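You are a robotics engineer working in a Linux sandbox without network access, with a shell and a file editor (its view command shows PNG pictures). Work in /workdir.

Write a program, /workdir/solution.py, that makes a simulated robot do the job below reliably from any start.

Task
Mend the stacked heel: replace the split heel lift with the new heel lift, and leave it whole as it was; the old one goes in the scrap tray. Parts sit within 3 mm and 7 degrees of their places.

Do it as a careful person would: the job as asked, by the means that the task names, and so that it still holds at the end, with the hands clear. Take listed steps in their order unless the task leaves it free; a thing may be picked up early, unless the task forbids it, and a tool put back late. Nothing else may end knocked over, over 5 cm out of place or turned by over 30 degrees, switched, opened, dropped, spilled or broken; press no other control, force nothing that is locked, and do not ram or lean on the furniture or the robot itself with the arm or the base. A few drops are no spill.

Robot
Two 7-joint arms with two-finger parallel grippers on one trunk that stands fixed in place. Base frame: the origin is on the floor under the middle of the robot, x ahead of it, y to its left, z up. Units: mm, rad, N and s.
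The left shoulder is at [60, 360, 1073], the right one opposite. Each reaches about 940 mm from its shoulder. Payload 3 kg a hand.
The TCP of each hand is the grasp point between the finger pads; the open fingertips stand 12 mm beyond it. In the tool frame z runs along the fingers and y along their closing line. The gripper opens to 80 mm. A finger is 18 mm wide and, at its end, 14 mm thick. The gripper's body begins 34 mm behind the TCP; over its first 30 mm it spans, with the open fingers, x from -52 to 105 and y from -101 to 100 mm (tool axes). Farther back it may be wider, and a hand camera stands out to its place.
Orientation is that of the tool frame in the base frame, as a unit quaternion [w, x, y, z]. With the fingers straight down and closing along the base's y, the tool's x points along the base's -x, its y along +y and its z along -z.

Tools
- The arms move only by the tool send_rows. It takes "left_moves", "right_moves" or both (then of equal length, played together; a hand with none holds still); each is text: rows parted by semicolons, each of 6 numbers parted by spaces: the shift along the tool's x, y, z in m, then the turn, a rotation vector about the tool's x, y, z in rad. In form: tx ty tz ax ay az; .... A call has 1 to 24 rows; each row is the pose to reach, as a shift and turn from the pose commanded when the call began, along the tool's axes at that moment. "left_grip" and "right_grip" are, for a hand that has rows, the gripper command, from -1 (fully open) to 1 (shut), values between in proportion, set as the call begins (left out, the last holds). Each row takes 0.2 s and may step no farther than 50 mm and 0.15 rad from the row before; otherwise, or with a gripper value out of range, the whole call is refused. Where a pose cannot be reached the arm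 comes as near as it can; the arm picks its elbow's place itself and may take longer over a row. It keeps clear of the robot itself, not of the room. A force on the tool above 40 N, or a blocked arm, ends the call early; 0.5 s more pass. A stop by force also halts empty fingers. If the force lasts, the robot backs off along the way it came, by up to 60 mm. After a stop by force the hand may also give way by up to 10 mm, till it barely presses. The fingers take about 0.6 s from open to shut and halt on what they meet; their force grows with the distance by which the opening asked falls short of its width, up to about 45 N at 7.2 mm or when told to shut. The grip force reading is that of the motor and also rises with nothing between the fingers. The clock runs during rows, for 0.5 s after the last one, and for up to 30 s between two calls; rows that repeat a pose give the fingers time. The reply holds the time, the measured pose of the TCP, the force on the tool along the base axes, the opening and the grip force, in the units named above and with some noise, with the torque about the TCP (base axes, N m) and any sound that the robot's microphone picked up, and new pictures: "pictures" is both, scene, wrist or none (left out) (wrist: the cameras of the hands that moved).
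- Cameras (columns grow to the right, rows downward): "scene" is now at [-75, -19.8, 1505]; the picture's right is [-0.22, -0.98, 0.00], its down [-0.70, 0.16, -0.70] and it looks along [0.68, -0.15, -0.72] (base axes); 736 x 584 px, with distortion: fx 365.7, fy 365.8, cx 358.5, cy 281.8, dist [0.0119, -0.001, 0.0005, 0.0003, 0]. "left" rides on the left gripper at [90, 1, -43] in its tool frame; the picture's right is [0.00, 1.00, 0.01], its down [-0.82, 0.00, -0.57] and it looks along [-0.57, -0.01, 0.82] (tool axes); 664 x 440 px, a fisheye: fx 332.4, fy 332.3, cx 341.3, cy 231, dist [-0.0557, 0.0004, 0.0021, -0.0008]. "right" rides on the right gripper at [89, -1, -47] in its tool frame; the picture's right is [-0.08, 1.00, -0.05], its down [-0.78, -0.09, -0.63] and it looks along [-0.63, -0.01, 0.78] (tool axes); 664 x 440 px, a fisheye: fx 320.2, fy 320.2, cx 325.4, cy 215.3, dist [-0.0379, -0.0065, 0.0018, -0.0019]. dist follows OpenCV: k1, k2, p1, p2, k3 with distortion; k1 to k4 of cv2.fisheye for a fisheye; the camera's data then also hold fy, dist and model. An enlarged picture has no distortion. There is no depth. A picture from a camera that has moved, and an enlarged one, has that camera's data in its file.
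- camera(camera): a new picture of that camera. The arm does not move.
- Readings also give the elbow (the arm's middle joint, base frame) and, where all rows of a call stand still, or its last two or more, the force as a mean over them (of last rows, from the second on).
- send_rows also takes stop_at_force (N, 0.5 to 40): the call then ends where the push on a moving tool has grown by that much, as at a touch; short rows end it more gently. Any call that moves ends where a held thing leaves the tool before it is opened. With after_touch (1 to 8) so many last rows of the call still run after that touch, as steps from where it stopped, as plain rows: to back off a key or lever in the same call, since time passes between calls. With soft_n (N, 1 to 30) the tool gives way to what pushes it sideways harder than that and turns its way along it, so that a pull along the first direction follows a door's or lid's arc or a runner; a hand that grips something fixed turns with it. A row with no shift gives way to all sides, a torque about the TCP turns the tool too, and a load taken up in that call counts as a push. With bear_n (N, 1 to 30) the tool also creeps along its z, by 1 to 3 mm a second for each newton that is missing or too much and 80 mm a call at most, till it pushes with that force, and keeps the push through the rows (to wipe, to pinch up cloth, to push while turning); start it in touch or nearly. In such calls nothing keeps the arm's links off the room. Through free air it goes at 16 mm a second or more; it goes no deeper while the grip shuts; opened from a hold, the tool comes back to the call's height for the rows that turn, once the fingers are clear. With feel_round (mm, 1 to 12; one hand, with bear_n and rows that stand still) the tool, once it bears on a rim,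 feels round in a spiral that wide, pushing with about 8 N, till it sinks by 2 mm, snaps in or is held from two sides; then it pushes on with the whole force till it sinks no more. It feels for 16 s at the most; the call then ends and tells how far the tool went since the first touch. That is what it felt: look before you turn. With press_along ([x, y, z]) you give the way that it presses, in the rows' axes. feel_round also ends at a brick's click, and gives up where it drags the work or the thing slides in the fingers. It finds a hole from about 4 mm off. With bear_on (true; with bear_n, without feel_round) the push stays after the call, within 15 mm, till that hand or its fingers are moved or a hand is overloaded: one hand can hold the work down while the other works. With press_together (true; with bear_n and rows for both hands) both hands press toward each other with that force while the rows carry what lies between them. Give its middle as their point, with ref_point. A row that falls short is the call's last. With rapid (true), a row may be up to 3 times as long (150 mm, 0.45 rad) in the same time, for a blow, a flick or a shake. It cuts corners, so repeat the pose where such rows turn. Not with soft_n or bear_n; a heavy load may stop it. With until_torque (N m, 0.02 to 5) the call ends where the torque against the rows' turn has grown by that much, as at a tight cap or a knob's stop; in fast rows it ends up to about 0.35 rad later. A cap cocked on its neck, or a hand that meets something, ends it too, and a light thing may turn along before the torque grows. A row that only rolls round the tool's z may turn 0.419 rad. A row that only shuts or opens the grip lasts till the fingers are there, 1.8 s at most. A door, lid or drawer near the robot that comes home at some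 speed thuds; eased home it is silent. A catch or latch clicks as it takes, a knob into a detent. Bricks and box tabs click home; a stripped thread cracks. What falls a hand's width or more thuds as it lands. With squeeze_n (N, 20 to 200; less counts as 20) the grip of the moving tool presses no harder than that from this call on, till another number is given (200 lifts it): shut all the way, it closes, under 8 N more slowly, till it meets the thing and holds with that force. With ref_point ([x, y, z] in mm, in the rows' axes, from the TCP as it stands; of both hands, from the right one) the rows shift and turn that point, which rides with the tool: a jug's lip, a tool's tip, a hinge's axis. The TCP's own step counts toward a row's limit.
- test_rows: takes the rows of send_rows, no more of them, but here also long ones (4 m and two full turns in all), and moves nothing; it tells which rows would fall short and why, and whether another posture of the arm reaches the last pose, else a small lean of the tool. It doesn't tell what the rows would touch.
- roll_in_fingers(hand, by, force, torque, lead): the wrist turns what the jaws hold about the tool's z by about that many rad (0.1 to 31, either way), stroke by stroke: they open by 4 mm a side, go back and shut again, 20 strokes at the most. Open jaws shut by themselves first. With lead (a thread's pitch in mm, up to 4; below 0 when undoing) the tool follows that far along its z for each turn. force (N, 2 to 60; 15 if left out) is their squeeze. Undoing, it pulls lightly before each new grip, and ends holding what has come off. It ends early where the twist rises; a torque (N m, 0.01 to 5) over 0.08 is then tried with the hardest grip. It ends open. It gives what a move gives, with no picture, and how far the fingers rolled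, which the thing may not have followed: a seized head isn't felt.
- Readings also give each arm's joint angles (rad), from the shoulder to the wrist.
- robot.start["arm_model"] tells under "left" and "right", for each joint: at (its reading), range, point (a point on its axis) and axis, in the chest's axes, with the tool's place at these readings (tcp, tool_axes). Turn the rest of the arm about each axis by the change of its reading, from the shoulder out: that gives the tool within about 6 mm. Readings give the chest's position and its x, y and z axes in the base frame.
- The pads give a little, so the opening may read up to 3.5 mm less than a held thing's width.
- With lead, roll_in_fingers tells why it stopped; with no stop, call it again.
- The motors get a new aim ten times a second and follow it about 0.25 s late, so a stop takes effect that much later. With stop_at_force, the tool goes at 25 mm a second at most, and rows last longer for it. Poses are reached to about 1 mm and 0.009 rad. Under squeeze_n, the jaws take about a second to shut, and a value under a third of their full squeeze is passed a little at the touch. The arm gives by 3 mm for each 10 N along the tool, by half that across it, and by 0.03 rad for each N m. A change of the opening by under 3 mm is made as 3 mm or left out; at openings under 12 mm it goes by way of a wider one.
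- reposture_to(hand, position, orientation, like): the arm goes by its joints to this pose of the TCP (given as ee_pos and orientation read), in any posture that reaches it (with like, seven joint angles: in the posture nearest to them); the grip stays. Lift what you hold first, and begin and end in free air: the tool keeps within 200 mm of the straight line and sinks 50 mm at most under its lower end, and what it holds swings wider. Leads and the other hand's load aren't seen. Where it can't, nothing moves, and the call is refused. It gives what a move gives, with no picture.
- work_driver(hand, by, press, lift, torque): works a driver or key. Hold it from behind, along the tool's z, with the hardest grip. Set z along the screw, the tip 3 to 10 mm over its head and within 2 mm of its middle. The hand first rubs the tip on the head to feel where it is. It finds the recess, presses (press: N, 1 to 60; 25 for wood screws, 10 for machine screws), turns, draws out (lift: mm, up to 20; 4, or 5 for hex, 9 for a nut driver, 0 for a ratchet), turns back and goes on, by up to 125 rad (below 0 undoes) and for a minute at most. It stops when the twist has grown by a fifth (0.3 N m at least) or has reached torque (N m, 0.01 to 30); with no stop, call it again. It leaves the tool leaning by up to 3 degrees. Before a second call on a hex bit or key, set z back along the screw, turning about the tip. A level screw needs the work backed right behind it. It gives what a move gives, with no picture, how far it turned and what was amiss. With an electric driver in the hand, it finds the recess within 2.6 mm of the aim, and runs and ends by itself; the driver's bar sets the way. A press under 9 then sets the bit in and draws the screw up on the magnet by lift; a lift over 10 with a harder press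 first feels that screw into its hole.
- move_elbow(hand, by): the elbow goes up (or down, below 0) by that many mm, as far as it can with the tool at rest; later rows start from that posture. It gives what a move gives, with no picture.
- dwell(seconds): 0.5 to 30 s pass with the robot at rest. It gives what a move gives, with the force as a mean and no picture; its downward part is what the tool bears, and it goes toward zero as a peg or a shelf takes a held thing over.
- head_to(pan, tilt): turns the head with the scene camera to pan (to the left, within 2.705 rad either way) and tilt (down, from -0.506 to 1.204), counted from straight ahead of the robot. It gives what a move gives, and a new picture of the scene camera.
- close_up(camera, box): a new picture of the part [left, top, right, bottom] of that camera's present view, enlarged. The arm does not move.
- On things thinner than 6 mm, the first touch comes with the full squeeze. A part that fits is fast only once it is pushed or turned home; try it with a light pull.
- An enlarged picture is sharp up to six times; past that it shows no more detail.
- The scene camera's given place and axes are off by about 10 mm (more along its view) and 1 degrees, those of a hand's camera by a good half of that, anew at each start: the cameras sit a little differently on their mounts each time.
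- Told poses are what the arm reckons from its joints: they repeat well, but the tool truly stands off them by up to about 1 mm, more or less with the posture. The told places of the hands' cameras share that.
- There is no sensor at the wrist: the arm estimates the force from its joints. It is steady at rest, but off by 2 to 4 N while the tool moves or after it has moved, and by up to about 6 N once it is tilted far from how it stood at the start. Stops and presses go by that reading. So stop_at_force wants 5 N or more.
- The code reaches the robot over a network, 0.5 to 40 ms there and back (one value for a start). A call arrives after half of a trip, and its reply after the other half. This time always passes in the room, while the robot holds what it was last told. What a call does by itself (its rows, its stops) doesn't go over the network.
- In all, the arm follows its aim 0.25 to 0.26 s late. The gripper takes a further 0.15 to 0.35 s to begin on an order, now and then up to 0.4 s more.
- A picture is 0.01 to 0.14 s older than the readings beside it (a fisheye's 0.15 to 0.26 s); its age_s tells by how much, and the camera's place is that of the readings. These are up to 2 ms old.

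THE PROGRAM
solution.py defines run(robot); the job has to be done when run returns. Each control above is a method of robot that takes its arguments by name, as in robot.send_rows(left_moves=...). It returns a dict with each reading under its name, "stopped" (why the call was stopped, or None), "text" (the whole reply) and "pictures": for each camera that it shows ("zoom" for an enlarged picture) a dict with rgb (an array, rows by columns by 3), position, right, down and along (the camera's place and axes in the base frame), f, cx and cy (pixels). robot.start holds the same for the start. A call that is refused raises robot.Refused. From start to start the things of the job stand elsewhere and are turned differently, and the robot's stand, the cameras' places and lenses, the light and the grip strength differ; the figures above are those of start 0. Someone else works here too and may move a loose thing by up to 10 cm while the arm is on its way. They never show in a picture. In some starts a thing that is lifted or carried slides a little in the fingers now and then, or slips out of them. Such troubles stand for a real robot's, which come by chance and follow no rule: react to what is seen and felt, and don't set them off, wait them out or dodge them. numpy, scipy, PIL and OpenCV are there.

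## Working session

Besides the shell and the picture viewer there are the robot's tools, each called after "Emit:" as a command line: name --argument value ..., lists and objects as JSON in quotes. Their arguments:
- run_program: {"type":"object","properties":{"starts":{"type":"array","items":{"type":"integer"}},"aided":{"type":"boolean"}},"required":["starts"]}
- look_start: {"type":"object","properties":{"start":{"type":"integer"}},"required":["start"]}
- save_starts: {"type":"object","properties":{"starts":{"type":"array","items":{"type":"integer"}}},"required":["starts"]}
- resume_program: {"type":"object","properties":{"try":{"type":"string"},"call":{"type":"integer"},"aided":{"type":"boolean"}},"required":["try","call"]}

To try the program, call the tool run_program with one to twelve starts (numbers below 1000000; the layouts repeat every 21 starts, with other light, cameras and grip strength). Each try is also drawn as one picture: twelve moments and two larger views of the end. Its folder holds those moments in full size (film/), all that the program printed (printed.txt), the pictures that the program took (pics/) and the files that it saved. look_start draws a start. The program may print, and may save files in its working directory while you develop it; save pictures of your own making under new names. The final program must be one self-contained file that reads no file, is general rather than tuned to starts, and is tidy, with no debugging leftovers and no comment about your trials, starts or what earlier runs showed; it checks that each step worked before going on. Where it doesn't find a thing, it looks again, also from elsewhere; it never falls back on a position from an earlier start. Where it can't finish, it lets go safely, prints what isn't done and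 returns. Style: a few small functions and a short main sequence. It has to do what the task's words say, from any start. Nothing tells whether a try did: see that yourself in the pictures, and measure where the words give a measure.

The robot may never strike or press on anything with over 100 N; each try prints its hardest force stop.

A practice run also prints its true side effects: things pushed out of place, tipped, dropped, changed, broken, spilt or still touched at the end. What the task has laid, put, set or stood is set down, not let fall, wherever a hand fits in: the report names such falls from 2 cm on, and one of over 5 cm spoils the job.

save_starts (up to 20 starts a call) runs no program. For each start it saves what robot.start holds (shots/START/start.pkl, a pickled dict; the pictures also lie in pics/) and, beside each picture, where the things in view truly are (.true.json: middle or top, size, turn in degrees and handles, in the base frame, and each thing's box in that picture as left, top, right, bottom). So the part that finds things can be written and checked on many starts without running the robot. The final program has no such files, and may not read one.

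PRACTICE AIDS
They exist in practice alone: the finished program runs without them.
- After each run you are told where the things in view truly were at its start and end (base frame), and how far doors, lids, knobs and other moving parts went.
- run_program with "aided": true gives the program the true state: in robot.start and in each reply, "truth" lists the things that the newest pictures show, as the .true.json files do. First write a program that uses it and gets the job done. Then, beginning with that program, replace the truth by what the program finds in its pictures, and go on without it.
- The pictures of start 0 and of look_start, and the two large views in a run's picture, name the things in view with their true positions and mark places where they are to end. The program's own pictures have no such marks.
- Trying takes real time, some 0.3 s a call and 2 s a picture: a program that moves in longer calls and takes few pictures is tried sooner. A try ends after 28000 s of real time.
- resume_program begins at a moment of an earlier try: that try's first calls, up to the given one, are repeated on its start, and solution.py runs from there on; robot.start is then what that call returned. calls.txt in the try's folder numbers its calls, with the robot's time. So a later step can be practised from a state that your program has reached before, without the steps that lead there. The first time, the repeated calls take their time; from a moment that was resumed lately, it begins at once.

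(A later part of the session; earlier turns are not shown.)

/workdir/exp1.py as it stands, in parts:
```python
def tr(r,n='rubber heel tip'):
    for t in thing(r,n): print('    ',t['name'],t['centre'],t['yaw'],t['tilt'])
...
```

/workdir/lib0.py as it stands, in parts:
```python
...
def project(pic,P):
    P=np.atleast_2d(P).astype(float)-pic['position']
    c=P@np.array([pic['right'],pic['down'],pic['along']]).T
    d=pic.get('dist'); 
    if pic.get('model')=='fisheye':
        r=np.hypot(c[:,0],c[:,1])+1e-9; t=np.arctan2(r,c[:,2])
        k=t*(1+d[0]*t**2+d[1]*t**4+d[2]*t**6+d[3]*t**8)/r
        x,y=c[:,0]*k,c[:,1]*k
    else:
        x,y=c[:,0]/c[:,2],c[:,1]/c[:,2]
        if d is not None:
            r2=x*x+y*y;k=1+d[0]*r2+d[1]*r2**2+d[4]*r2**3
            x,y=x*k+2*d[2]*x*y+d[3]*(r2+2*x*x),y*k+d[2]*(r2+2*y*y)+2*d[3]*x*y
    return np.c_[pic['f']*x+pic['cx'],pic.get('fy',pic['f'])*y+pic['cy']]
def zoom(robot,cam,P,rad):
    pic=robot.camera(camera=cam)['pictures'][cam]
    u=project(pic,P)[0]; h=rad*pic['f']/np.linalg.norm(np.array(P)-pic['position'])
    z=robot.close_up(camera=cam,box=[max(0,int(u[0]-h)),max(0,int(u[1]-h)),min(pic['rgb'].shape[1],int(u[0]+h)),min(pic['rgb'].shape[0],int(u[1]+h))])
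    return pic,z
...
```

View /workdir/v/a.png

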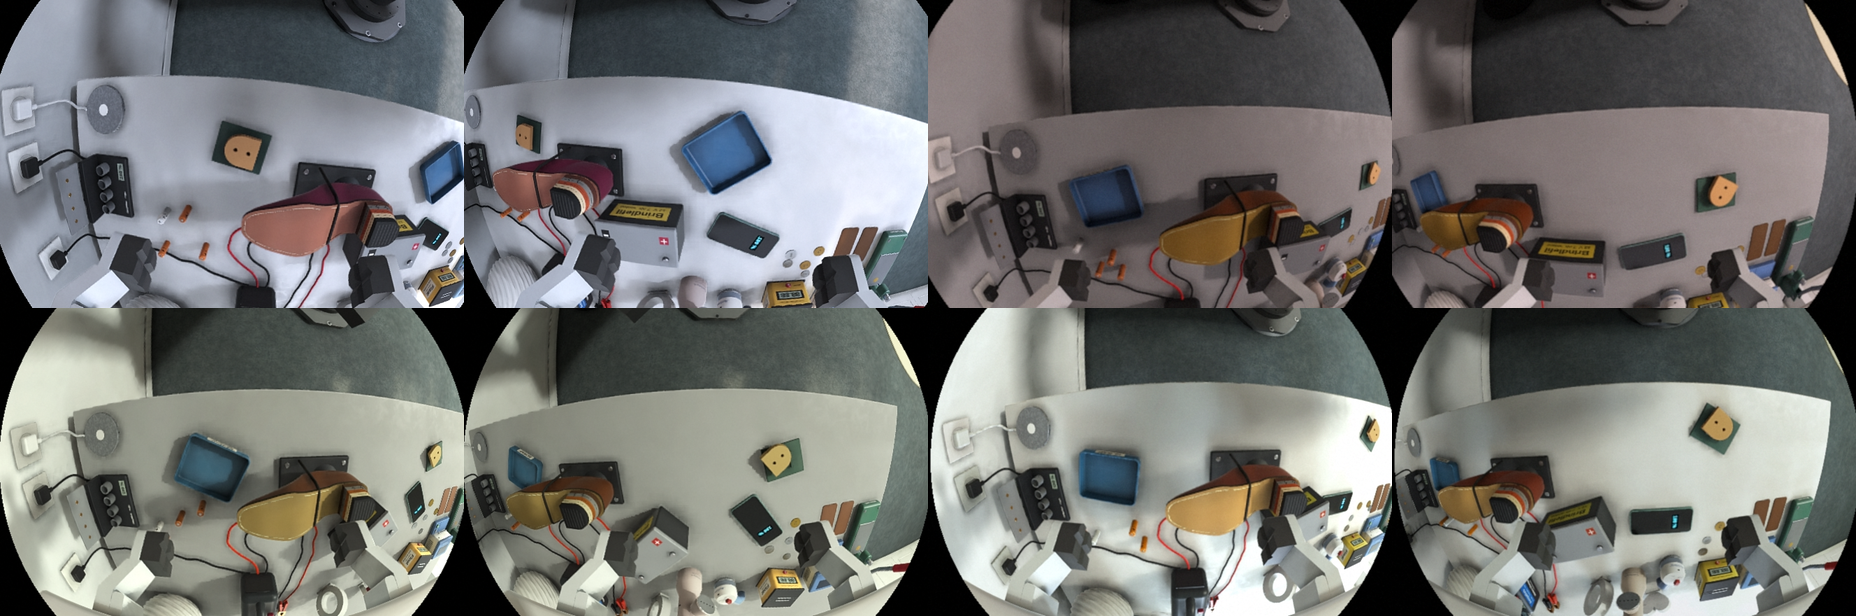

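```bash
cd /workdir; cat > data.py <<'E'
import json,glob,pickle,numpy as np
from PIL import Image
from lib0 import rot_of
def loadpic(png):
    d=json.load(open(png[:-4]+'.json'))
    d={k:(np.array(v) if isinstance(v,list) else v) for k,v in d.items()}
    d['rgb']=np.array(Image.open(png).convert('RGB')); d['file']=png; return d
def loadrun(run):
    """list of (name,tag,kw,reply) with pictures filled in"""
    log=pickle.load(open(run+'/log.pkl','rb'))
    files={c:sorted(glob.glob(f'{run}/pics/*_{c}.png'),key=lambda f:int(f.split('/')[-1].split('_')[0])) for c in ['scene','left','right','zoom']}
    for n,t,kw,r in log:
        for c in r['pictures']:
            if not files[c]: continue
            f=files[c].pop(0); r['pictures'][c]['rgb']=np.array(Image.open(f).convert('RGB')); r['pictures'][c]['file']=f
    return log
E
cat > t1.py <<'E'
from data import *; from lib0 import *
fs=sorted(glob.glob('runs/004_start0/pics/*zoom.png'))
out=[]
for i,c in [(5,(581,-125)),(12,(579,-224)),(19,(582,-324))]:
    p=loadpic(fs[i]); g=np.arange(-35,35,0.11)
    X,Y=np.meshgrid(g+c[0],-g+c[1]); uv=project(p,np.c_[X.ravel(),Y.ravel(),np.full(X.size,728.)]).astype('f4').reshape(*X.shape,2)
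    im=cv2.remap(p['rgb'],uv,None,cv2.INTER_CUBIC); im=(255*(im/255)**0.6).astype('u1')
    out.append(im)
Image.fromarray(np.hstack(out)).save('v/a.png')
E
python3 t1.py
```

```text
(no output)
```

View /workdir/v/a.png

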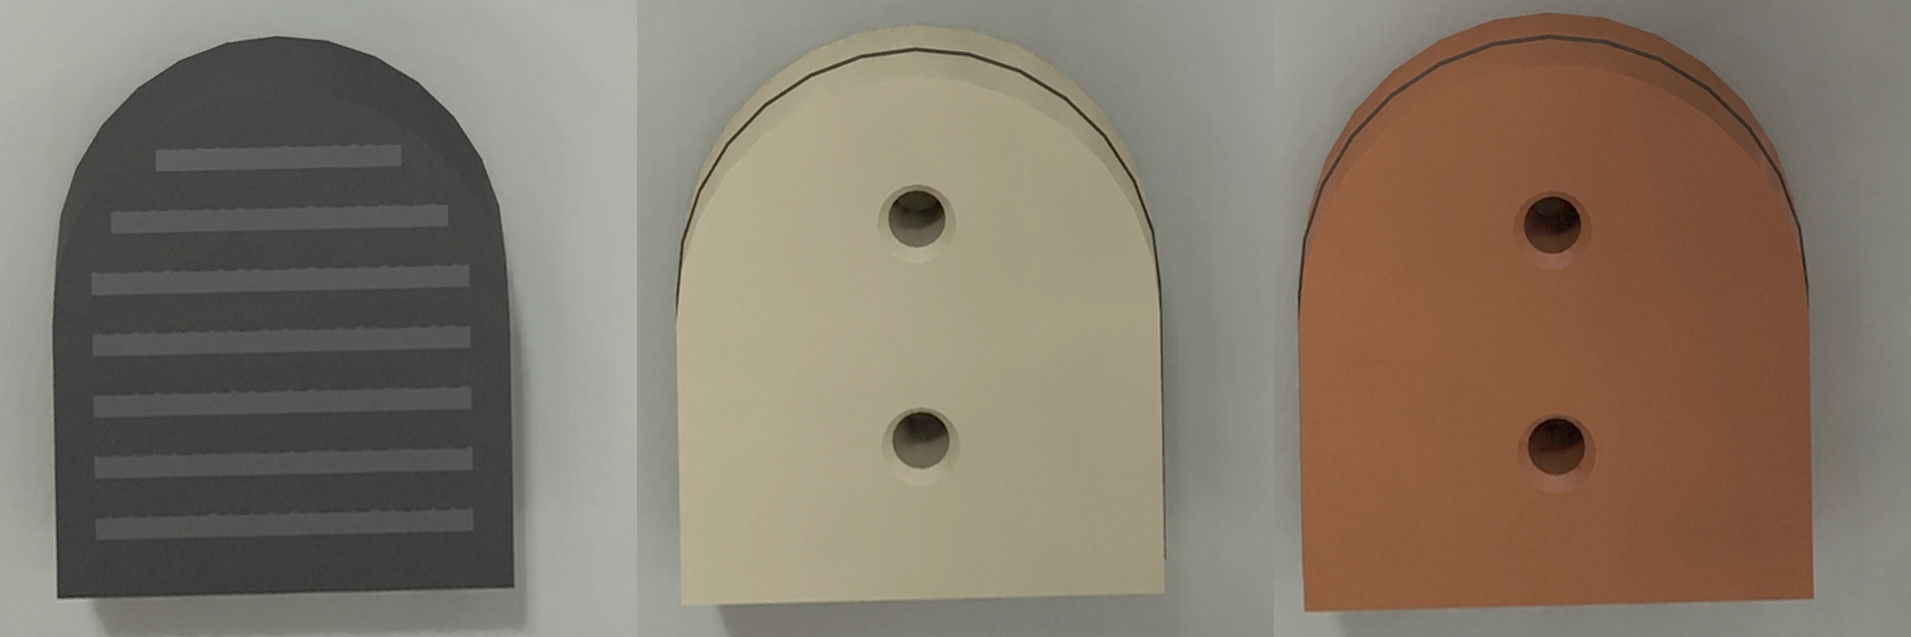

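```bash
cd /workdir
cat > p1.py <<'E'
"""Mend a stacked heel: unstack it down to the split lift, scrap that one, and restack with the new lift.

Poses are 4 x 4 matrices in the base frame (mm). A layer's frame lies on its narrow face, midway between
its two holes, with x toward the flat breast and z out of that face.
"""
from dataclasses import dataclass
from functools import cached_property

import cv2
import numpy as np
from numpy.linalg import inv, norm
from scipy import ndimage
from scipy.optimize import least_squares
from scipy.spatial.transform import Rotation

# ---------------------------------------------------------------- geometry

THICK = 10.0
BREAST = 26.0
HOLE_X = 11.0
TIP_LEVEL = 4
UP = np.array([0.0, 0.0, 1.0])


def pose(xyz=(0, 0, 0), yaw=0.0, pitch=0.0, roll=0.0):
    out = np.eye(4)
    out[:3, :3] = Rotation.from_euler("ZYX", [yaw, pitch, roll]).as_matrix()
    out[:3, 3] = xyz
    return out


def twist(steps):
    """Poses from shifts and rotation vectors (... x 6)."""
    steps = np.array(steps, float)
    out = np.tile(np.eye(4), steps.shape[:-1] + (1, 1))
    out[..., :3, :3] = Rotation.from_rotvec(steps[..., 3:]).as_matrix()
    out[..., :3, 3] = steps[..., :3]
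    return out


def untwist(frame):
    return np.r_[frame[:3, 3], Rotation.from_matrix(frame[:3, :3]).as_rotvec()]


def apply(frame, points):
    return points @ np.swapaxes(frame[..., :3, :3], -1, -2) + frame[..., None, :3, 3]


def yaw_of(frame):
    return np.arctan2(frame[1, 0], frame[0, 0])


def grid(*axes):
    return np.stack(np.meshgrid(*axes, indexing="ij"), -1).reshape(-1, len(axes)).astype(float)


def span(reach, step):
    return np.arange(-round(reach / step), round(reach / step) + 1) * step


# ---------------------------------------------------------------- edge models
# A model is an array of edge samples: point, tangent, and the normals of the two faces that meet there.

def edge(points, tangents, first, second):
    return np.stack(np.broadcast_arrays(points, tangents, first, second), 1).astype(float)


def width(level):
    return 58.0 - 2.6 * level


def outline(level, z, face=None):
    """The heel's D-shaped section at this level."""
    radius = width(level) / 2
    centre = BREAST - (59.0 - 2.0 * level) + radius
    angles = np.radians(np.linspace(94, 266, 26))
    normals = [(np.cos(a), np.sin(a), 0) for a in angles]
    points = [(centre + (radius - 0.1) * x, (radius - 0.1) * y, z) for x, y, _ in normals]
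    for side in (-1, 1):
        points += [(x, side * radius, z) for x in np.linspace(centre + 1, BREAST - 1.5, 10)]
        normals += [(0, side, 0)] * 10
    points += [(BREAST, y, z) for y in np.linspace(1.5 - radius, radius - 1.5, 18)]
    normals = np.array(normals + [(1, 0, 0)] * 18, float)
    wall = normals + np.outer(np.interp(normals[:, 0], [-1, 0, 1], [0.2, 0.13, 0]), UP)
    return edge(np.array(points), np.cross(UP, normals), wall, wall if face is None else face)


def holes(z, face):
    angles = np.linspace(0, 2 * np.pi, 12, endpoint=False)
    rays = np.c_[np.cos(angles), np.sin(angles), 0 * angles]
    return np.concatenate([edge(radius * rays + (x, 0, z) - depth * face, np.cross(UP, rays), face, face)
                           for x in (-HOLE_X, HOLE_X) for radius, depth in ((3.8, 0), (2.8, 1))])


def ribs():
    halves = [18.5] * 5 + [16.5, 12.0]
    points = [(BREAST - 7 - 6 * k + side, half * part, 0.3)
              for k, half in enumerate(halves) for side in (-1, 1) for part in (-0.8, 0, 0.8)]
    ends = [(BREAST - 7 - 6 * k, half * side, 0.3) for k, half in enumerate(halves) for side in (-1, 1)]
    return np.concatenate([edge(np.array(points), (0, 1, 0), UP, UP), edge(np.array(ends), (1, 0, 0), UP, UP)])


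def layer_model(level):
    marks = [ribs()] if level == TIP_LEVEL else [holes(0, UP), outline(level + 0.4, -THICK / 2)]
    return np.concatenate([outline(level + 1, 0, UP), outline(level, -THICK, -UP), holes(-THICK, -UP), *marks])


def stack_model(top):
    """The heel up to the layer `top`, in that layer's frame."""
    seams = [outline(level - 0.2 * (level % 1), THICK * (level - top - 1)) for level in np.arange(0.5, top, 0.5)]
    return np.concatenate([layer_model(top), *seams])


def visible(model, place, view):
    sight = (inv(place) @ view.camera)[:3, 3] - model[:, 0]
    facing = np.einsum("nkj,nj->nk", model[:, 2:], sight) / norm(sight, axis=1)[:, None]
    return model[facing.max(1) > 0.12]


# ---------------------------------------------------------------- pictures

class View:
    """A picture with its camera; `fix` takes the told pose of the camera to the calibrated one."""

    def __init__(self, picture, fix=np.eye(4)):
        self.picture = picture
        self.told = pose(picture["position"])
        axes = np.column_stack([picture[k] for k in ("right", "down", "along")])
        self.told[:3, :3] = Rotation.from_matrix(axes).as_matrix()
        self.camera = self.told @ fix
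        self.size = np.array(picture["rgb"].shape[1::-1])

    @cached_property
    def tone(self):
        return np.log(cv2.GaussianBlur(np.asarray(self.picture["rgb"], np.float32), (0, 0), 0.7) + 16)

    def project(self, points, camera=None):
        x, y, z = np.moveaxis(apply(inv(self.camera if camera is None else camera), points), -1, 0)
        lens, k = self.picture, self.picture.get("dist")
        if lens.get("model") == "fisheye":
            radius = np.hypot(x, y) + 1e-9
            angle = np.arctan2(radius, z)
            scale = angle * np.polyval([*k[::-1], 1], np.minimum(angle, 1.3) ** 2) / radius
            x, y = x * scale, y * scale
        else:
            x, y = x / np.maximum(z, 1), y / np.maximum(z, 1)
        return np.stack([lens["f"] * x + lens["cx"], lens.get("fy", lens["f"]) * y + lens["cy"]], -1)

    def ray(self, pixel):
        lens = self.picture
        offset = np.subtract(pixel, (lens["cx"], lens["cy"])) / (lens["f"], lens.get("fy", lens["f"]))
        return self.camera[:3, :3] @ (*offset, 1)

    def pixels_per_mm(self, point):
        return self.picture["f"] / max(apply(inv(self.camera), point[None])[0, 2], 1)

    def inside(self, pixels):
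        return ((pixels >= 2) & (pixels <= self.size - 3)).all(-1)

    def tones_at(self, points):
        return sample(self.tone, self.project(points))

    def from_above(self, centre, reach, step):
        """The picture redrawn as a map of the level plane through `centre`."""
        ticks = span(reach, step)
        points = centre + np.stack([*np.meshgrid(ticks, -ticks), np.zeros((len(ticks),) * 2)], -1)
        pixels = self.project(points)
        rgb = np.asarray(self.picture["rgb"], np.float32)
        rgb = cv2.GaussianBlur(rgb, (0, 0), np.clip(0.4 * step * self.pixels_per_mm(centre), 0.3, 5))
        x, y, height = (self.camera[:3, 3] - points[0, 0]) / step
        return View(dict(rgb=sample(rgb, pixels) * self.inside(pixels)[..., None], position=self.camera[:3, 3],
                         right=(1, 0, 0), down=(0, -1, 0), along=-UP, f=height, cx=x, cy=-y)), points

    def edge_field(self, blur):
        """Each pixel's edge direction, as a doubled angle whose length levels off at 1."""
        gx, gy = (cv2.Sobel(self.tone, -1, *order, scale=1 / 8) for order in ((1, 0), (0, 1)))
        tensor = np.dstack([(gy * gy - gx * gx).sum(2), -2 * (gx * gy).sum(2), (gx * gx + gy * gy).sum(2)])
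        tensor = cv2.GaussianBlur(tensor, (0, 0), blur)
        strength = tensor[..., 2:]
        return tensor[..., :2] / (strength + 2 * np.percentile(strength[strength > 1e-9], 30) + 4e-5 / blur)


def sample(image, pixels):
    flat = np.clip(pixels, -9, 9999).astype(np.float32).reshape(-1, pixels.shape[-2], 2)
    parts = [cv2.remap(image, flat[k:k + 30000], None, cv2.INTER_LINEAR, borderMode=cv2.BORDER_REPLICATE)
             for k in range(0, len(flat), 30000)]
    return np.concatenate(parts).reshape(pixels.shape[:-1] + image.shape[2:])


# ---------------------------------------------------------------- fitting models to pictures

def drawn(view, model, places):
    """Pixels and unit directions of a model's edges."""
    pixels = view.project(apply(places, model[:, 0]))
    along = view.project(apply(places, model[:, 0] + 0.1 * model[:, 1])) - pixels
    return pixels, along / (norm(along, axis=-1, keepdims=True) + 1e-12)


def doubled(directions):
    x, y = np.moveaxis(directions, -1, 0)
    return np.stack([x * x - y * y, 2 * x * y], -1)


def candidates(view, model, centre, reach, count, step=1.5):
    """The best (score, pose) matches of a model's upper face on the level plane through `centre`."""
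    face = model[model[:, 3, 2] == 1]
    half = int(norm(face[:, 0], axis=1).max() / step) + 2
    plan, points = view.from_above(centre, reach + half * step, step)
    field = plan.edge_field(0.8).astype(np.float32)
    yaws, scores = np.radians(np.arange(0, 360, 5)), []
    for yaw in yaws:
        turned = face[:, :2] @ pose(yaw=yaw)[:2, :3].T * (1, -1)
        columns, rows = np.rint(turned[:, 0] / step + half).astype(int).T
        template = np.zeros((2 * half + 1, 2 * half + 1, 2), np.float32)
        np.add.at(template, (rows, columns), doubled(turned[:, 1]) / len(face))
        scores.append(cv2.matchTemplate(field, template, cv2.TM_CCORR))
    best, turn = np.max(scores, 0), np.argmax(scores, 0)
    peaks = sorted(zip(*np.nonzero(best == ndimage.maximum_filter(best, int(20 / step)))), key=lambda p: -best[p])
    return [(best[r, c], pose(points[r + half, c + half], yaws[turn[r, c]])) for r, c in peaks[:count]]


def best_places(view, model, places, blur, count=1):
    """Those of these similar poses at which the model's edges agree best with the picture."""
    middle = places[len(places) // 2]
    model = visible(model, middle, view)
    field = view.edge_field(max(blur * view.pixels_per_mm(middle[:3, 3]), 0.8))
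    scores = []
    for batch in np.array_split(places, len(places) // 2000 + 1):
        pixels, along = drawn(view, model, batch)
        scores.append(((sample(field, pixels) * doubled(along)).sum(-1) * view.inside(pixels)).mean(-1))
    return places[np.argsort(-np.concatenate(scores))[:count]]


def edge_matches(view, model, place, reach):
    """For each visible model point: the picture's edge next to it, the normal there (mm per pixel), the gap in mm."""
    model = visible(model, place, view)
    pixels, along = drawn(view, model, place)
    across = along[:, ::-1] * (1, -1)
    scale = view.pixels_per_mm(place[:3, 3])
    ticks = span(max(reach * scale, 1.5) + 3, 0.5)
    probes = pixels[:, None] + ticks[:, None] * across[:, None]
    profile = np.mean([sample(view.tone, probes + side * scale * along[:, None]) for side in span(0.5, 0.25)], 0)
    slope = np.sqrt(ndimage.gaussian_filter1d((np.gradient(profile, 0.5, axis=1) ** 2).sum(-1), 0.45 * scale, axis=1))
    before, middle, after = slope[:, :-2], slope[:, 1:-1], slope[:, 2:]
    peak = (middle > before) & (middle >= after) & (middle > 0.004 + 1.5 * np.percentile(slope, 20))
    merit = peak * np.sqrt(middle) * np.exp(-0.5 * (ticks[1:-1] / max(0.6 * reach * scale, 1)) ** 2)
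    at = np.arange(len(model)), merit.argmax(1)
    bend = np.minimum(before[at] - 2 * middle[at] + after[at], -1e-9)
    gap = ticks[1:-1][at[1]] + 0.25 * (before[at] - after[at]) / bend
    gap[~(peak[at] & view.inside(pixels))] = np.nan
    return model[:, 0], pixels + gap[:, None] * across, across / scale, gap / scale


def misfit(view, matches, place, camera=None):
    points, pixels, normals, gaps = matches
    return ((view.project(apply(place, points), camera) - pixels) * normals).sum(1)[np.isfinite(gaps)]


def support(view, model, place):
    """The share of the model's visible edges that the picture bears out."""
    gaps = edge_matches(view, model, place, 0.5)[3]
    return np.mean(np.abs(gaps) < max(0.3, 0.8 / view.pixels_per_mm(place[:3, 3])))


def refine(view, model, place, free=(0, 1, 2, 5)):
    """Fit the pose along these of its own six axes."""
    axes = np.eye(6)[list(free)] * (1, 1, 1, 0.03, 0.03, 0.03)
    for reach in (2.0, 1.4, 1.0, 0.7, 0.5):
        matches = edge_matches(view, model, place, reach)
        step = least_squares(lambda x: np.r_[misfit(view, matches, place @ twist(x @ axes)), 0.01 * x],
                             np.zeros(len(free)), loss="cauchy", f_scale=reach / 4, max_nfev=12).x
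        place = place @ twist(step @ axes)
    return place


def best_fit(view, model, guesses, free=(0, 1, 2, 5)):
    """(support, pose) of the best refined guess."""
    places = [refine(view, model, guess, free) for guess in guesses]
    return max(((support(view, model, place), place) for place in places), key=lambda fit: fit[0])
E
cat > dv.py <<'E'
from data import *
import cv2,time
def overlay(S,view,model,place,scale=1):
    im=np.ascontiguousarray((255*(view.picture['rgb']/255.)**0.7).astype('u1'))
    pts,px,n,g=S.edge_matches(view,model,place,0.5)
    for p,gg in zip(view.project(S.apply(place,pts)),g):
        cv2.circle(im,tuple(np.int32(np.clip(p,-1e4,1e4)*16)),24,(0,255,0) if abs(gg)<0.3 else (255,0,0),-1,cv2.LINE_AA,4)
    return im
def save(ims,out,cols,size=480):
    rows=(len(ims)+cols-1)//cols; M=Image.new('RGB',(size*cols,size*rows))
    for k,i in enumerate(ims):
        i=Image.fromarray(np.uint8(i)); s=size/max(i.size); M.paste(i.resize((int(i.width*s),int(i.height*s)),Image.LANCZOS),((k%cols)*size,(k//cols)*size))
    M.save(out)
def truepose(S,t):
    L=t['size'][0]
    return S.pose(t['centre'],np.radians(t['yaw']))@S.pose((L/2-26,0,5))
def find(r,name): return [t for t in r['truth'] if t['name']==name][0]
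def fmt(S,T):
    u=S.untwist(T); return '[%.2f %.2f %.2f | %.2f %.2f %.2f]'%(*u[:3],*np.degrees(u[3:]))
E
cat > t2.py <<'E'
from dv import *; import p1 as S; from p1 import *
ims=[];res={}
for s in [1,2,3,6,8,17]:
    log=loadrun(f'runs/005_start{s}'); T=truepose(S,find(log[0][3],'rubber heel tip'))
    M=layer_model(4); fits=[]
    for n,tag,kw,r in log:
        if n=='close_up' and tag in('calib','scene'):
            t0=time.time()
            v=View(r['pictures']['zoom'])
            c=sorted([c for dz in span(30,6 if tag=='calib' else 30) for c in candidates(v,M,T[:3,3]+(0,0,dz),45,1,1.0)],key=lambda c:-c[0])
            sup,P=best_fit(v,M,[x[1] for x in c[:3]])
            P2=refine(v,stack_model(4),P,range(6))
            print(s,tag,'%.2f %.2f'%(c[0][0],sup),fmt(S,inv(T)@P),'%.2f'%support(v,stack_model(4),P2),fmt(S,inv(T)@P2),'%.1f'%(time.time()-t0))
            if s in(2,6): ims.append(overlay(S,v,stack_model(4),P2))
            if tag=='calib': fits.append((r['pictures']['zoom'],P2))
    res[s]=(T,fits)
pickle.dump(res,open('v/cal.pkl','wb'))
save(ims,'v/a.png',4)
E
python3 t2.py
```

```text
1 scene 0.77 0.90 [-16.24 15.51 -22.73 | 0.00 0.00 0.42] 0.88 [-16.20 15.48 -22.68 | 0.08 0.80 0.80] 0.7
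1 calib 0.71 0.88 [-6.81 0.62 -4.31 | 0.00 0.00 0.72] 0.91 [-6.65 0.50 -4.01 | -0.31 0.21 0.83] 2.0
1 calib 0.71 0.94 [-3.30 6.27 -3.48 | 0.00 0.00 1.06] 0.90 [-3.32 6.17 -3.40 | -0.15 0.28 1.20] 2.1
1 calib 0.71 0.90 [-3.54 3.32 -6.80 | 0.00 0.00 0.68] 0.94 [-3.54 3.14 -6.50 | -0.15 0.76 0.86] 2.1
1 calib 0.77 0.39 [-7.72 2.55 11.42 | 0.00 0.00 0.68] 0.39 [-7.49 2.36 10.79 | 0.78 -0.73 1.20] 2.1
1 calib 0.76 0.86 [4.52 2.68 -5.33 | 0.00 0.00 0.92] 0.84 [4.52 2.65 -5.38 | 0.37 -0.05 1.03] 2.0
2 scene 0.81 0.92 [-1.04 15.37 -22.52 | 0.00 0.00 0.33] 0.82 [-2.49 10.97 -18.93 | -0.55 0.62 0.26] 0.7
2 calib 0.71 0.91 [5.69 -7.05 13.61 | 0.00 0.00 -0.50] 0.94 [5.85 -7.17 13.92 | -0.55 -0.34 -0.36] 2.1
2 calib 0.58 0.81 [-0.12 -11.09 11.12 | 0.00 0.00 -0.08] 0.89 [-0.15 -11.19 11.25 | -0.23 0.37 0.11] 2.1
2 calib 0.70 0.89 [-0.61 -3.60 15.22 | 0.00 0.00 -0.47] 0.95 [-0.63 -3.79 15.52 | -0.40 0.45 -0.36] 2.0
2 calib 0.63 0.74 [-13.70 1.82 13.43 | 0.00 0.00 -0.34] 0.77 [-13.24 1.81 12.34 | 0.54 -1.27 -0.09] 2.0
2 calib 0.73 0.81 [-7.41 1.54 13.78 | 0.00 0.00 -0.32] 0.89 [-7.51 1.50 13.82 | 0.50 0.25 -0.27] 2.1
3 scene 0.77 0.90 [-0.92 5.38 6.60 | 0.00 0.00 -0.37] 0.83 [-0.31 7.29 5.11 | 0.32 0.16 -0.25] 0.6
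3 calib 0.73 0.93 [-3.52 1.56 1.58 | 0.00 0.00 -0.48] 0.94 [-3.44 1.50 1.68 | 0.20 -0.07 -0.56] 2.1
3 calib 0.66 0.94 [-0.64 1.86 2.10 | 0.00 0.00 -0.45] 0.91 [-0.67 1.96 2.03 | 0.13 -0.08 -0.29] 1.7
3 calib 0.69 0.90 [-0.17 3.15 0.54 | 0.00 0.00 -0.37] 0.91 [-0.18 3.12 0.57 | 0.08 0.05 -0.32] 1.7
3 calib 0.70 0.85 [2.20 0.54 1.68 | 0.00 0.00 -0.42] 0.84 [2.26 0.55 1.41 | -0.04 -0.52 -0.43] 1.7
3 calib 0.71 0.91 [2.15 0.18 1.10 | 0.00 0.00 -0.44] 0.88 [2.35 0.19 0.87 | -0.01 -0.30 -0.41] 1.8
6 scene 0.79 0.89 [-0.69 -3.39 -2.96 | 0.00 0.00 -0.91] 0.80 [-1.40 -5.39 -1.53 | -0.19 0.51 -0.87] 0.5
6 calib 0.73 0.93 [-4.80 7.70 -2.68 | 0.00 0.00 -0.17] 0.94 [-4.62 7.57 -2.43 | 0.16 -0.23 -0.28] 1.9
6 calib 0.56 0.89 [2.64 9.01 -0.58 | 0.00 0.00 -0.21] 0.89 [2.58 8.78 -0.51 | -0.27 -0.27 -0.22] 1.9
6 calib 0.73 0.90 [2.50 5.76 -5.51 | 0.00 0.00 -0.04] 0.87 [2.48 5.56 -5.25 | -0.27 0.02 -0.01] 1.9
6 calib 0.67 0.89 [5.91 -2.66 -2.65 | 0.00 0.00 -0.16] 0.83 [5.89 -2.65 -2.69 | -0.22 -0.19 -0.22] 1.9
6 calib 0.75 0.82 [6.39 -2.20 -3.49 | 0.00 0.00 0.05] 0.80 [6.33 -2.21 -3.44 | -0.18 0.09 0.03] 2.0
8 scene 0.74 0.94 [-10.34 3.42 2.45 | 0.00 0.00 0.65] 0.89 [-10.09 4.34 1.74 | 0.03 0.03 0.63] 0.6
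8 calib 0.64 0.93 [-7.63 -10.15 3.43 | 0.00 0.00 0.17] 0.97 [-7.66 -10.12 3.33 | 0.37 0.40 0.12] 2.0
8 calib 0.57 0.96 [-12.69 -3.56 2.62 | 0.00 0.00 0.09] 0.94 [-12.70 -2.87 2.23 | 0.64 0.11 0.34] 2.1
8 calib 0.63 0.92 [-12.39 -1.20 4.54 | 0.00 0.00 0.16] 0.93 [-12.37 -1.01 4.18 | 0.55 0.15 0.28] 1.9
8 calib 0.83 0.91 [-2.20 11.69 3.96 | 0.00 0.00 0.24] 0.89 [-2.11 11.73 3.41 | -0.12 -1.11 0.12] 1.9
8 calib 0.81 0.97 [-3.40 11.83 3.31 | 0.00 0.00 0.30] 0.91 [-2.96 11.89 2.75 | -0.19 -0.87 0.13] 2.1
17 scene 0.81 0.90 [-1.62 7.36 11.34 | 0.00 0.00 -0.00] 0.88 [0.55 12.12 7.66 | 0.67 0.35 0.25] 0.6
17 calib 0.75 0.95 [3.98 -3.19 1.34 | 0.00 0.00 0.09] 0.89 [4.07 -3.26 1.43 | 0.32 -0.73 -0.05] 1.8
17 calib 0.62 0.84 [0.85 -4.88 -0.15 | 0.00 0.00 0.03] 0.90 [0.76 -4.84 -0.22 | -0.20 -0.70 0.05] 1.7
17 calib 0.74 0.90 [1.03 -3.91 2.35 | 0.00 0.00 0.38] 0.93 [0.98 -4.05 2.51 | -0.17 -0.51 0.32] 1.7
17 calib 0.75 0.87 [-3.39 -0.75 2.17 | 0.00 0.00 0.34] 0.83 [-3.39 -0.71 1.95 | -0.80 -0.49 0.11] 1.8
17 calib 0.77 0.87 [-3.41 0.61 1.85 | 0.00 0.00 0.24] 0.86 [-3.20 0.65 1.57 | -0.75 -0.37 -0.00] 1.8
```

View /workdir/v/a.png

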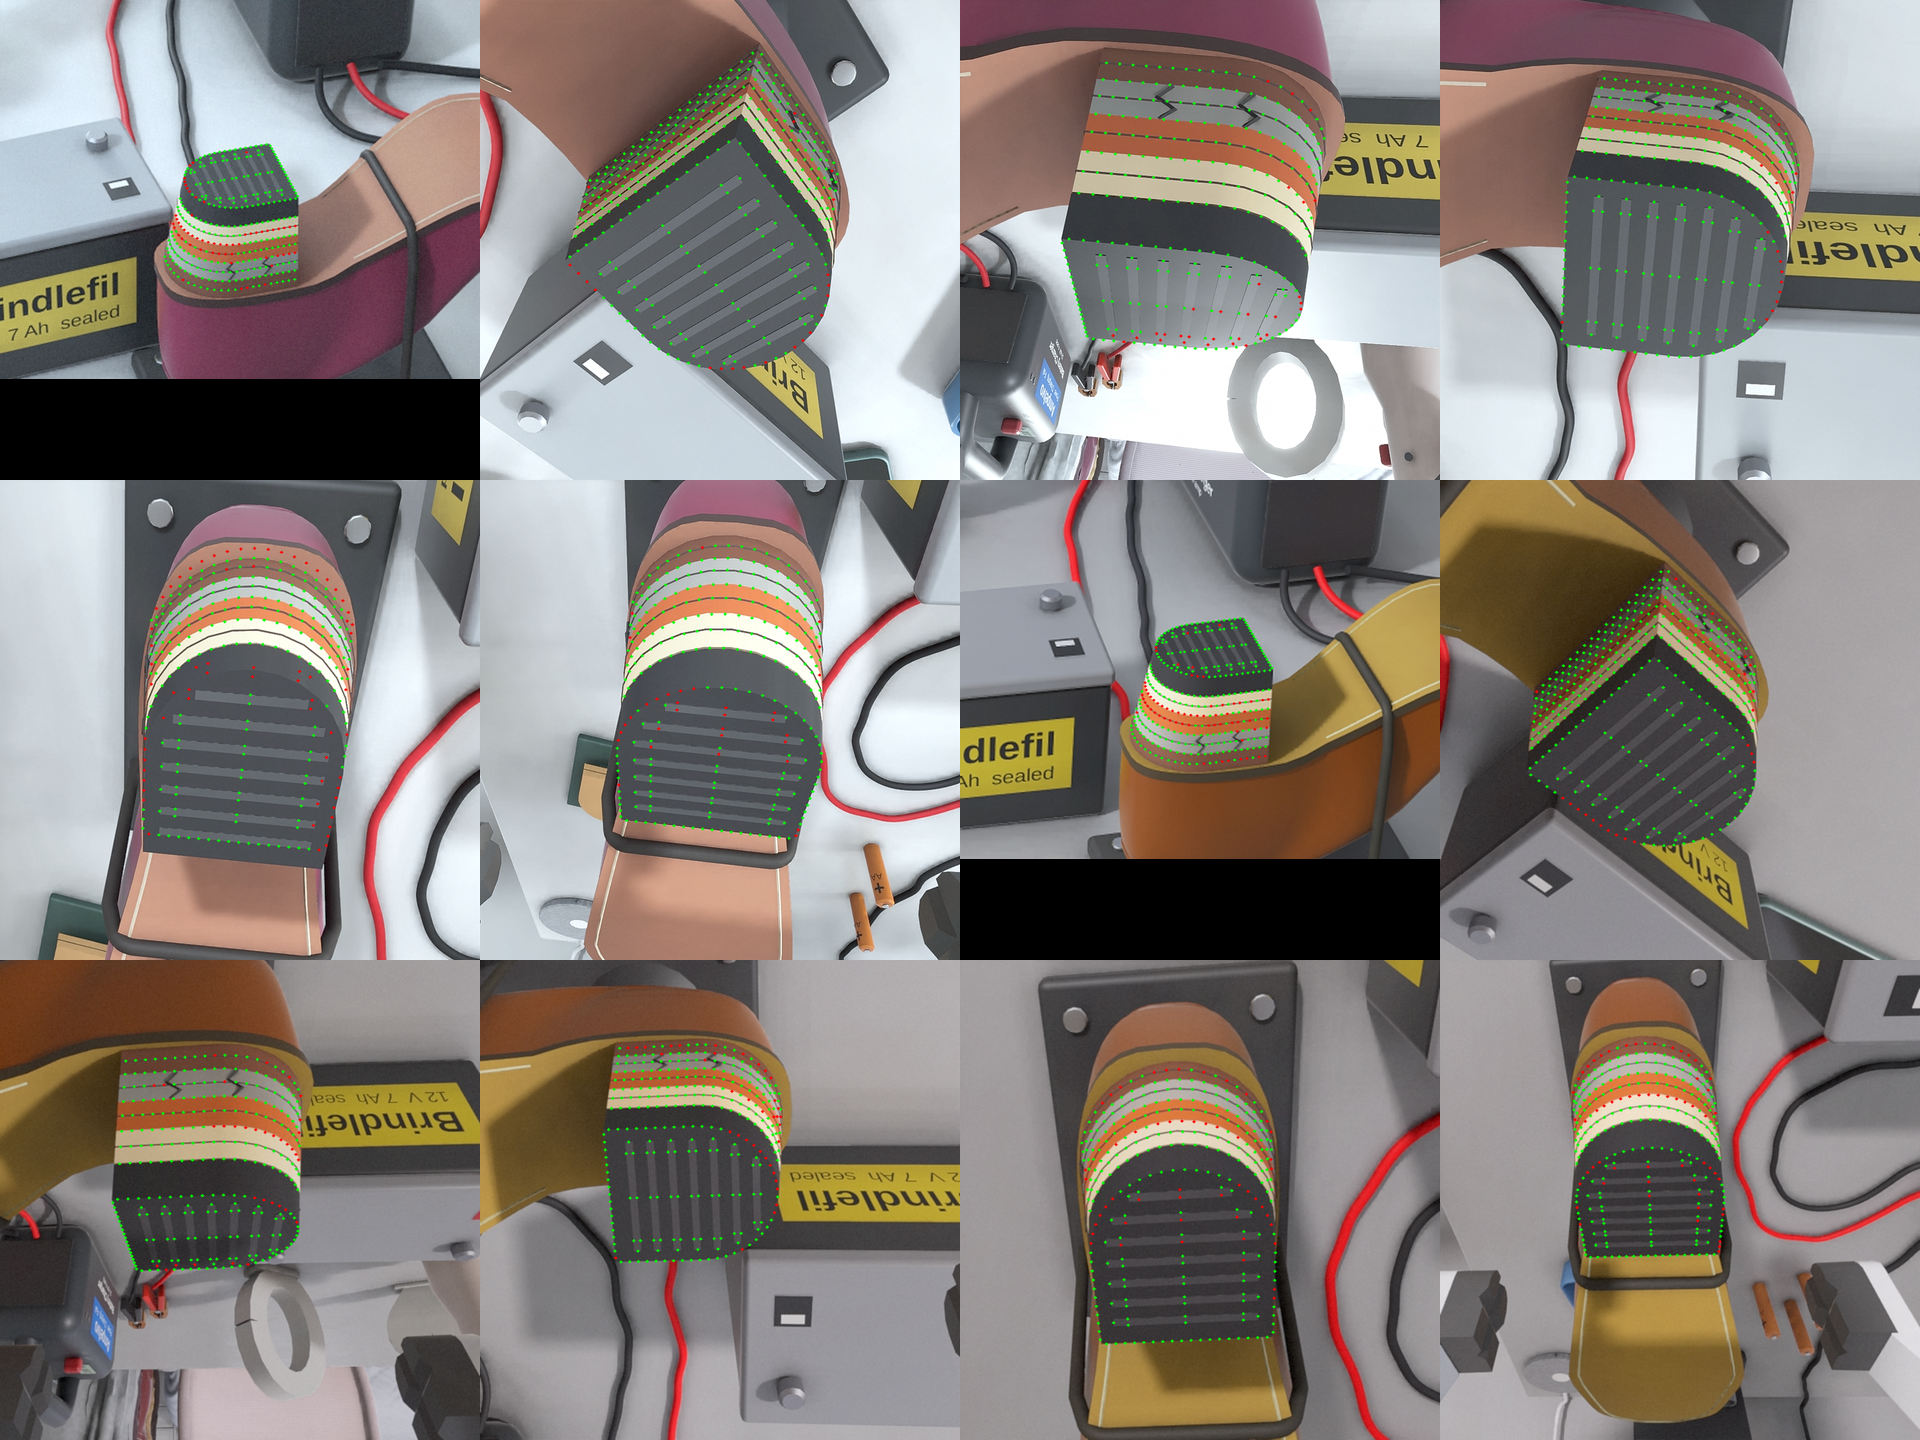

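```bash
cd /workdir; cat > t3.py <<'E'
from dv import *; import p1 as S; from p1 import *
res=pickle.load(open('v/cal.pkl','rb'))
M=stack_model(4)
def calib(pics,places):
    vs=[View(p) for p in pics]
    def r(x):
        return np.concatenate([untwist(inv(places[0]@twist(x[6:]))@v.told@twist(x[:6])@inv(v.told)@P)*(1,1,1,50,50,50) for v,P in zip(vs,places)]+[x[:3]*.03])
    x=least_squares(r,np.zeros(12),loss='soft_l1').x
    x=least_squares(r,x,loss='cauchy').x
    fix=twist(x[:6]); H=places[0]@twist(x[6:]); H=pose(H[:3,3],yaw_of(H))
    for reach in (1.5,1,.6,.5):
        vs=[View(p,fix) for p in pics]; ms=[edge_matches(v,M,H,reach) for v in vs]
        x=least_squares(lambda x:np.concatenate([misfit(v,m,H@pose(x[6:9],x[9]),v.camera@twist(x[:6])) for v,m in zip(vs,ms)]),np.zeros(10),loss='cauchy',f_scale=reach/4,x_scale=[1,1,1,.01,.01,.01,1,1,1,.01]).x
        fix=fix@twist(x[:6]);H=H@pose(x[6:9],x[9])
    return fix,H
# start 0
T0=truepose(S,dict(centre=[723,-249,868],yaw=-90,size=[51]))
f=[]
for fn in sorted(glob.glob('runs/002_start0/pics/*zoom.png'))[3:8]:
    v=View(loadpic(fn)); c=sorted([c for dz in span(30,6) for c in candidates(v,M,T0[:3,3]+(0,0,dz),45,1,1.0)],key=lambda c:-c[0])
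    f.append((v.picture,best_fit(v,layer_model(4),[x[1]@pose((dx,0,0)) for x in c[:3] for dx in (-6,0,6)])[1]))
res[0]=(T0,f)
out={};obs=[]
for s,(T,fits) in res.items():
    pics=[f[0] for f in fits]; fix,H=calib(pics,[f[1] for f in fits])
    tz=[l for l in open(f'runs/005_start{s}/log.txt') if l.startswith('#touch2')][0].split('at [')[1].split(']')[0].split(',')[2] if s else 885
    print(s,fmt(S,fix),fmt(S,inv(T)@H),'z-touch %.2f'%(H[2,3]-float(tz)+12),[round(float(support(View(p,fix),M,H)),2) for p in pics])
    out[s]=(fix,H)
    for p in pics:
        v=View(p,fix); P=refine(v,M,H); obs.append((v,M,P,'stack'))
        if s in (2,6): print('     ',fmt(S,inv(H)@P))
pickle.dump(out,open('v/fix.pkl','wb'))
fs=sorted(glob.glob('runs/004_start0/pics/*zoom.png'))
for i,c,lv in [(5,(581,-125),4),(12,(579,-224),3),(19,(582,-324),2)]:
    v=View(loadpic(fs[i]),out[0][0]);T=truepose(S,dict(centre=[*c,723],yaw=-90,size=[59-2*lv])); sup,P=best_fit(v,layer_model(lv),[T]); print(lv,sup,fmt(S,inv(T)@P)); obs.append((v,layer_model(lv),P,'l%d'%lv))
# residual per model point, solved as radial & z offsets by group
def group(m):
    p=m[0]
    if m[2,2]==1 and abs(p[2]-.3)<.01: return ('rib',round(p[0]) if m[1,1] else 'end%d'%p[0])
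    if abs(m[2,2])==1: return ('hole',round(p[2]))
    n=m[2]; return ('ring',round(p[2]),'breast' if n[0]>.9 else 'side' if n[0]>-.05 else 'a' if n[0]>-.5 else 'b' if n[0]>-.87 else 'back')
G={}
for v,Mo,P,kind in obs:
    m=visible(Mo,P,v); pts,px,nr,g=edge_matches(v,Mo,P,0.7)
    rad=np.cross(m[:,1],UP); isend=(m[:,1,0]==1)&(m[:,2,2]==1); rad[isend]=np.outer(np.sign(m[isend,0,1]),(0,1,0))
    b=v.project(apply(P,pts)); jr=((v.project(apply(P,pts+rad*.1))-b)*nr).sum(1)*10
    for k in range(len(m)):
        if np.isfinite(g[k]) and abs(jr[k])>.35: G.setdefault((kind,)+group(m[k]),[]).append(g[k]/jr[k])
line={}
for k in sorted(G,key=str): line.setdefault(k[:3] if k[1]=='ring' else k[:2],[]).append('%s %.2f'%(k[-1],np.median(G[k])))
for k,v in line.items(): print(k,', '.join(v))
E
python3 t3.py
```

```text
1 [-3.22 -1.85 -7.02 | -0.08 -0.14 -0.63] [-0.87 -0.32 0.10 | 0.00 0.00 1.35] z-touch 0.10 [0.87, 0.64, 0.94, 0.79, 0.85]
2 [0.36 -2.11 15.09 | -0.48 -0.40 -0.16] [0.46 0.73 1.35 | 0.00 0.00 -0.38] z-touch 0.35 [0.74, 0.85, 0.94, 0.85, 0.89]
      [0.06 0.11 0.29 | 0.00 0.00 -0.02]
      [0.21 -0.25 0.14 | 0.00 0.00 0.20]
      [0.01 -0.08 0.08 | 0.00 0.00 0.03]
      [-0.14 0.01 0.35 | 0.00 0.00 -0.06]
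      [0.13 0.03 -0.11 | 0.00 0.00 -0.06]
3 [-1.92 -2.53 -0.80 | 0.24 0.41 -1.00] [-0.79 -0.18 -0.23 | 0.00 0.00 0.69] z-touch 0.17 [0.86, 0.67, 0.9, 0.81, 0.86]
6 [-0.16 -3.00 -9.79 | -0.05 0.74 -0.64] [-1.32 0.38 3.34 | 0.00 0.00 0.70] z-touch 2.04 [0.86, 0.48, 0.83, 0.77, 0.77]
      [0.34 -0.17 1.04 | 0.00 0.00 -0.04]
      [1.20 -0.96 0.38 | 0.00 0.00 0.22]
      [-0.00 -0.39 0.48 | 0.00 0.00 0.11]
      [-0.30 0.03 0.78 | 0.00 0.00 -0.03]
      [-0.03 0.05 0.07 | 0.00 0.00 0.24]
8 [-12.45 2.76 2.93 | 0.85 0.21 -0.27] [-0.77 -0.23 1.06 | 0.00 0.00 0.50] z-touch 0.86 [0.94, 0.96, 0.93, 0.85, 0.91]
17 [-2.14 2.71 3.84 | 0.11 0.79 0.47] [1.18 -0.45 0.12 | 0.00 0.00 0.00] z-touch 0.12 [0.83, 0.7, 0.93, 0.83, 0.84]
0 [6.11 22.89 -16.27 | -0.15 -0.38 0.81] [0.02 -0.56 43.23 | 0.00 0.00 0.28] z-touch 43.23 [0.9, 0.9, 0.68, 0.92, 0.78]
4 0.28169014084507044 [-0.42 -0.99 0.37 | 0.00 0.00 0.23]
3 0.15584415584415584 [-1.29 -0.30 0.74 | 0.00 0.00 -1.63]
2 0.22077922077922077 [1.03 -0.34 -4.49 | 0.00 0.00 -3.21]
('l2', 'hole') -1 0.06, 0 -0.07
('l2', 'ring', -10) back 0.12
('l2', 'ring', -5) a -0.26, b 0.09, back 0.04
('l2', 'ring', 0) a 0.03, b 0.38, breast -0.31, side -0.11
('l3', 'hole') -1 0.25, 0 -0.01
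('l3', 'ring', -10) a -0.55, back 0.13
('l3', 'ring', -5) a 0.58, b -0.03, back 0.29
('l3', 'ring', 0) a -0.04, b -0.64, back 0.49, side -0.23
('l4', 'rib') end-5 0.83, end1 -0.21, end13 0.38, end7 -0.64, -10 0.88, -12 -0.57, -4 -0.62, -6 0.05, 0 -0.47, 12 0.76, 14 0.42, 18 -0.11, 2 0.03, 20 0.71, 8 0.40
('l4', 'ring', -10) back 0.30
('l4', 'ring', 0) a -0.24, b 1.02, breast 0.00, side -0.04
('stack', 'rib') end-11 0.01, end-17 0.02, end-5 -0.00, end1 -0.01, end13 -0.02, end19 -0.03, end7 -0.01, -10 0.20, -12 0.08, -16 0.21, -18 0.12, -4 0.17, -6 0.05, 0 0.03, 12 -0.04, 14 0.13, 18 -0.05, 2 0.17, 20 0.11, 6 0.00, 8 0.15
('stack', 'ring', -10) a -0.03, b 0.06, back 0.14, breast -0.16, side -0.06
('stack', 'ring', -15) a 0.05, b 0.14, back 0.18, breast 0.05, side 0.01
('stack', 'ring', -20) a 0.19, b 0.27, back 0.35, breast 0.04, side 0.16
('stack', 'ring', -25) a 0.06, b 0.03, back 0.04, breast 0.04, side -0.04
('stack', 'ring', -30) a 0.04, b -0.05, back -0.01, breast -0.02, side -0.06
('stack', 'ring', -35) a -0.11, b -0.09, back -0.12, breast 0.02, side -0.11
('stack', 'ring', -40) a 0.04, b 0.01, back -0.00, breast 0.05, side 0.03
('stack', 'ring', -45) a 0.03, b -0.31, back -0.39, breast -0.00, side -0.09
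('stack', 'ring', 0) a 0.00, b 0.14, back 0.23, breast -0.03, side -0.08
```

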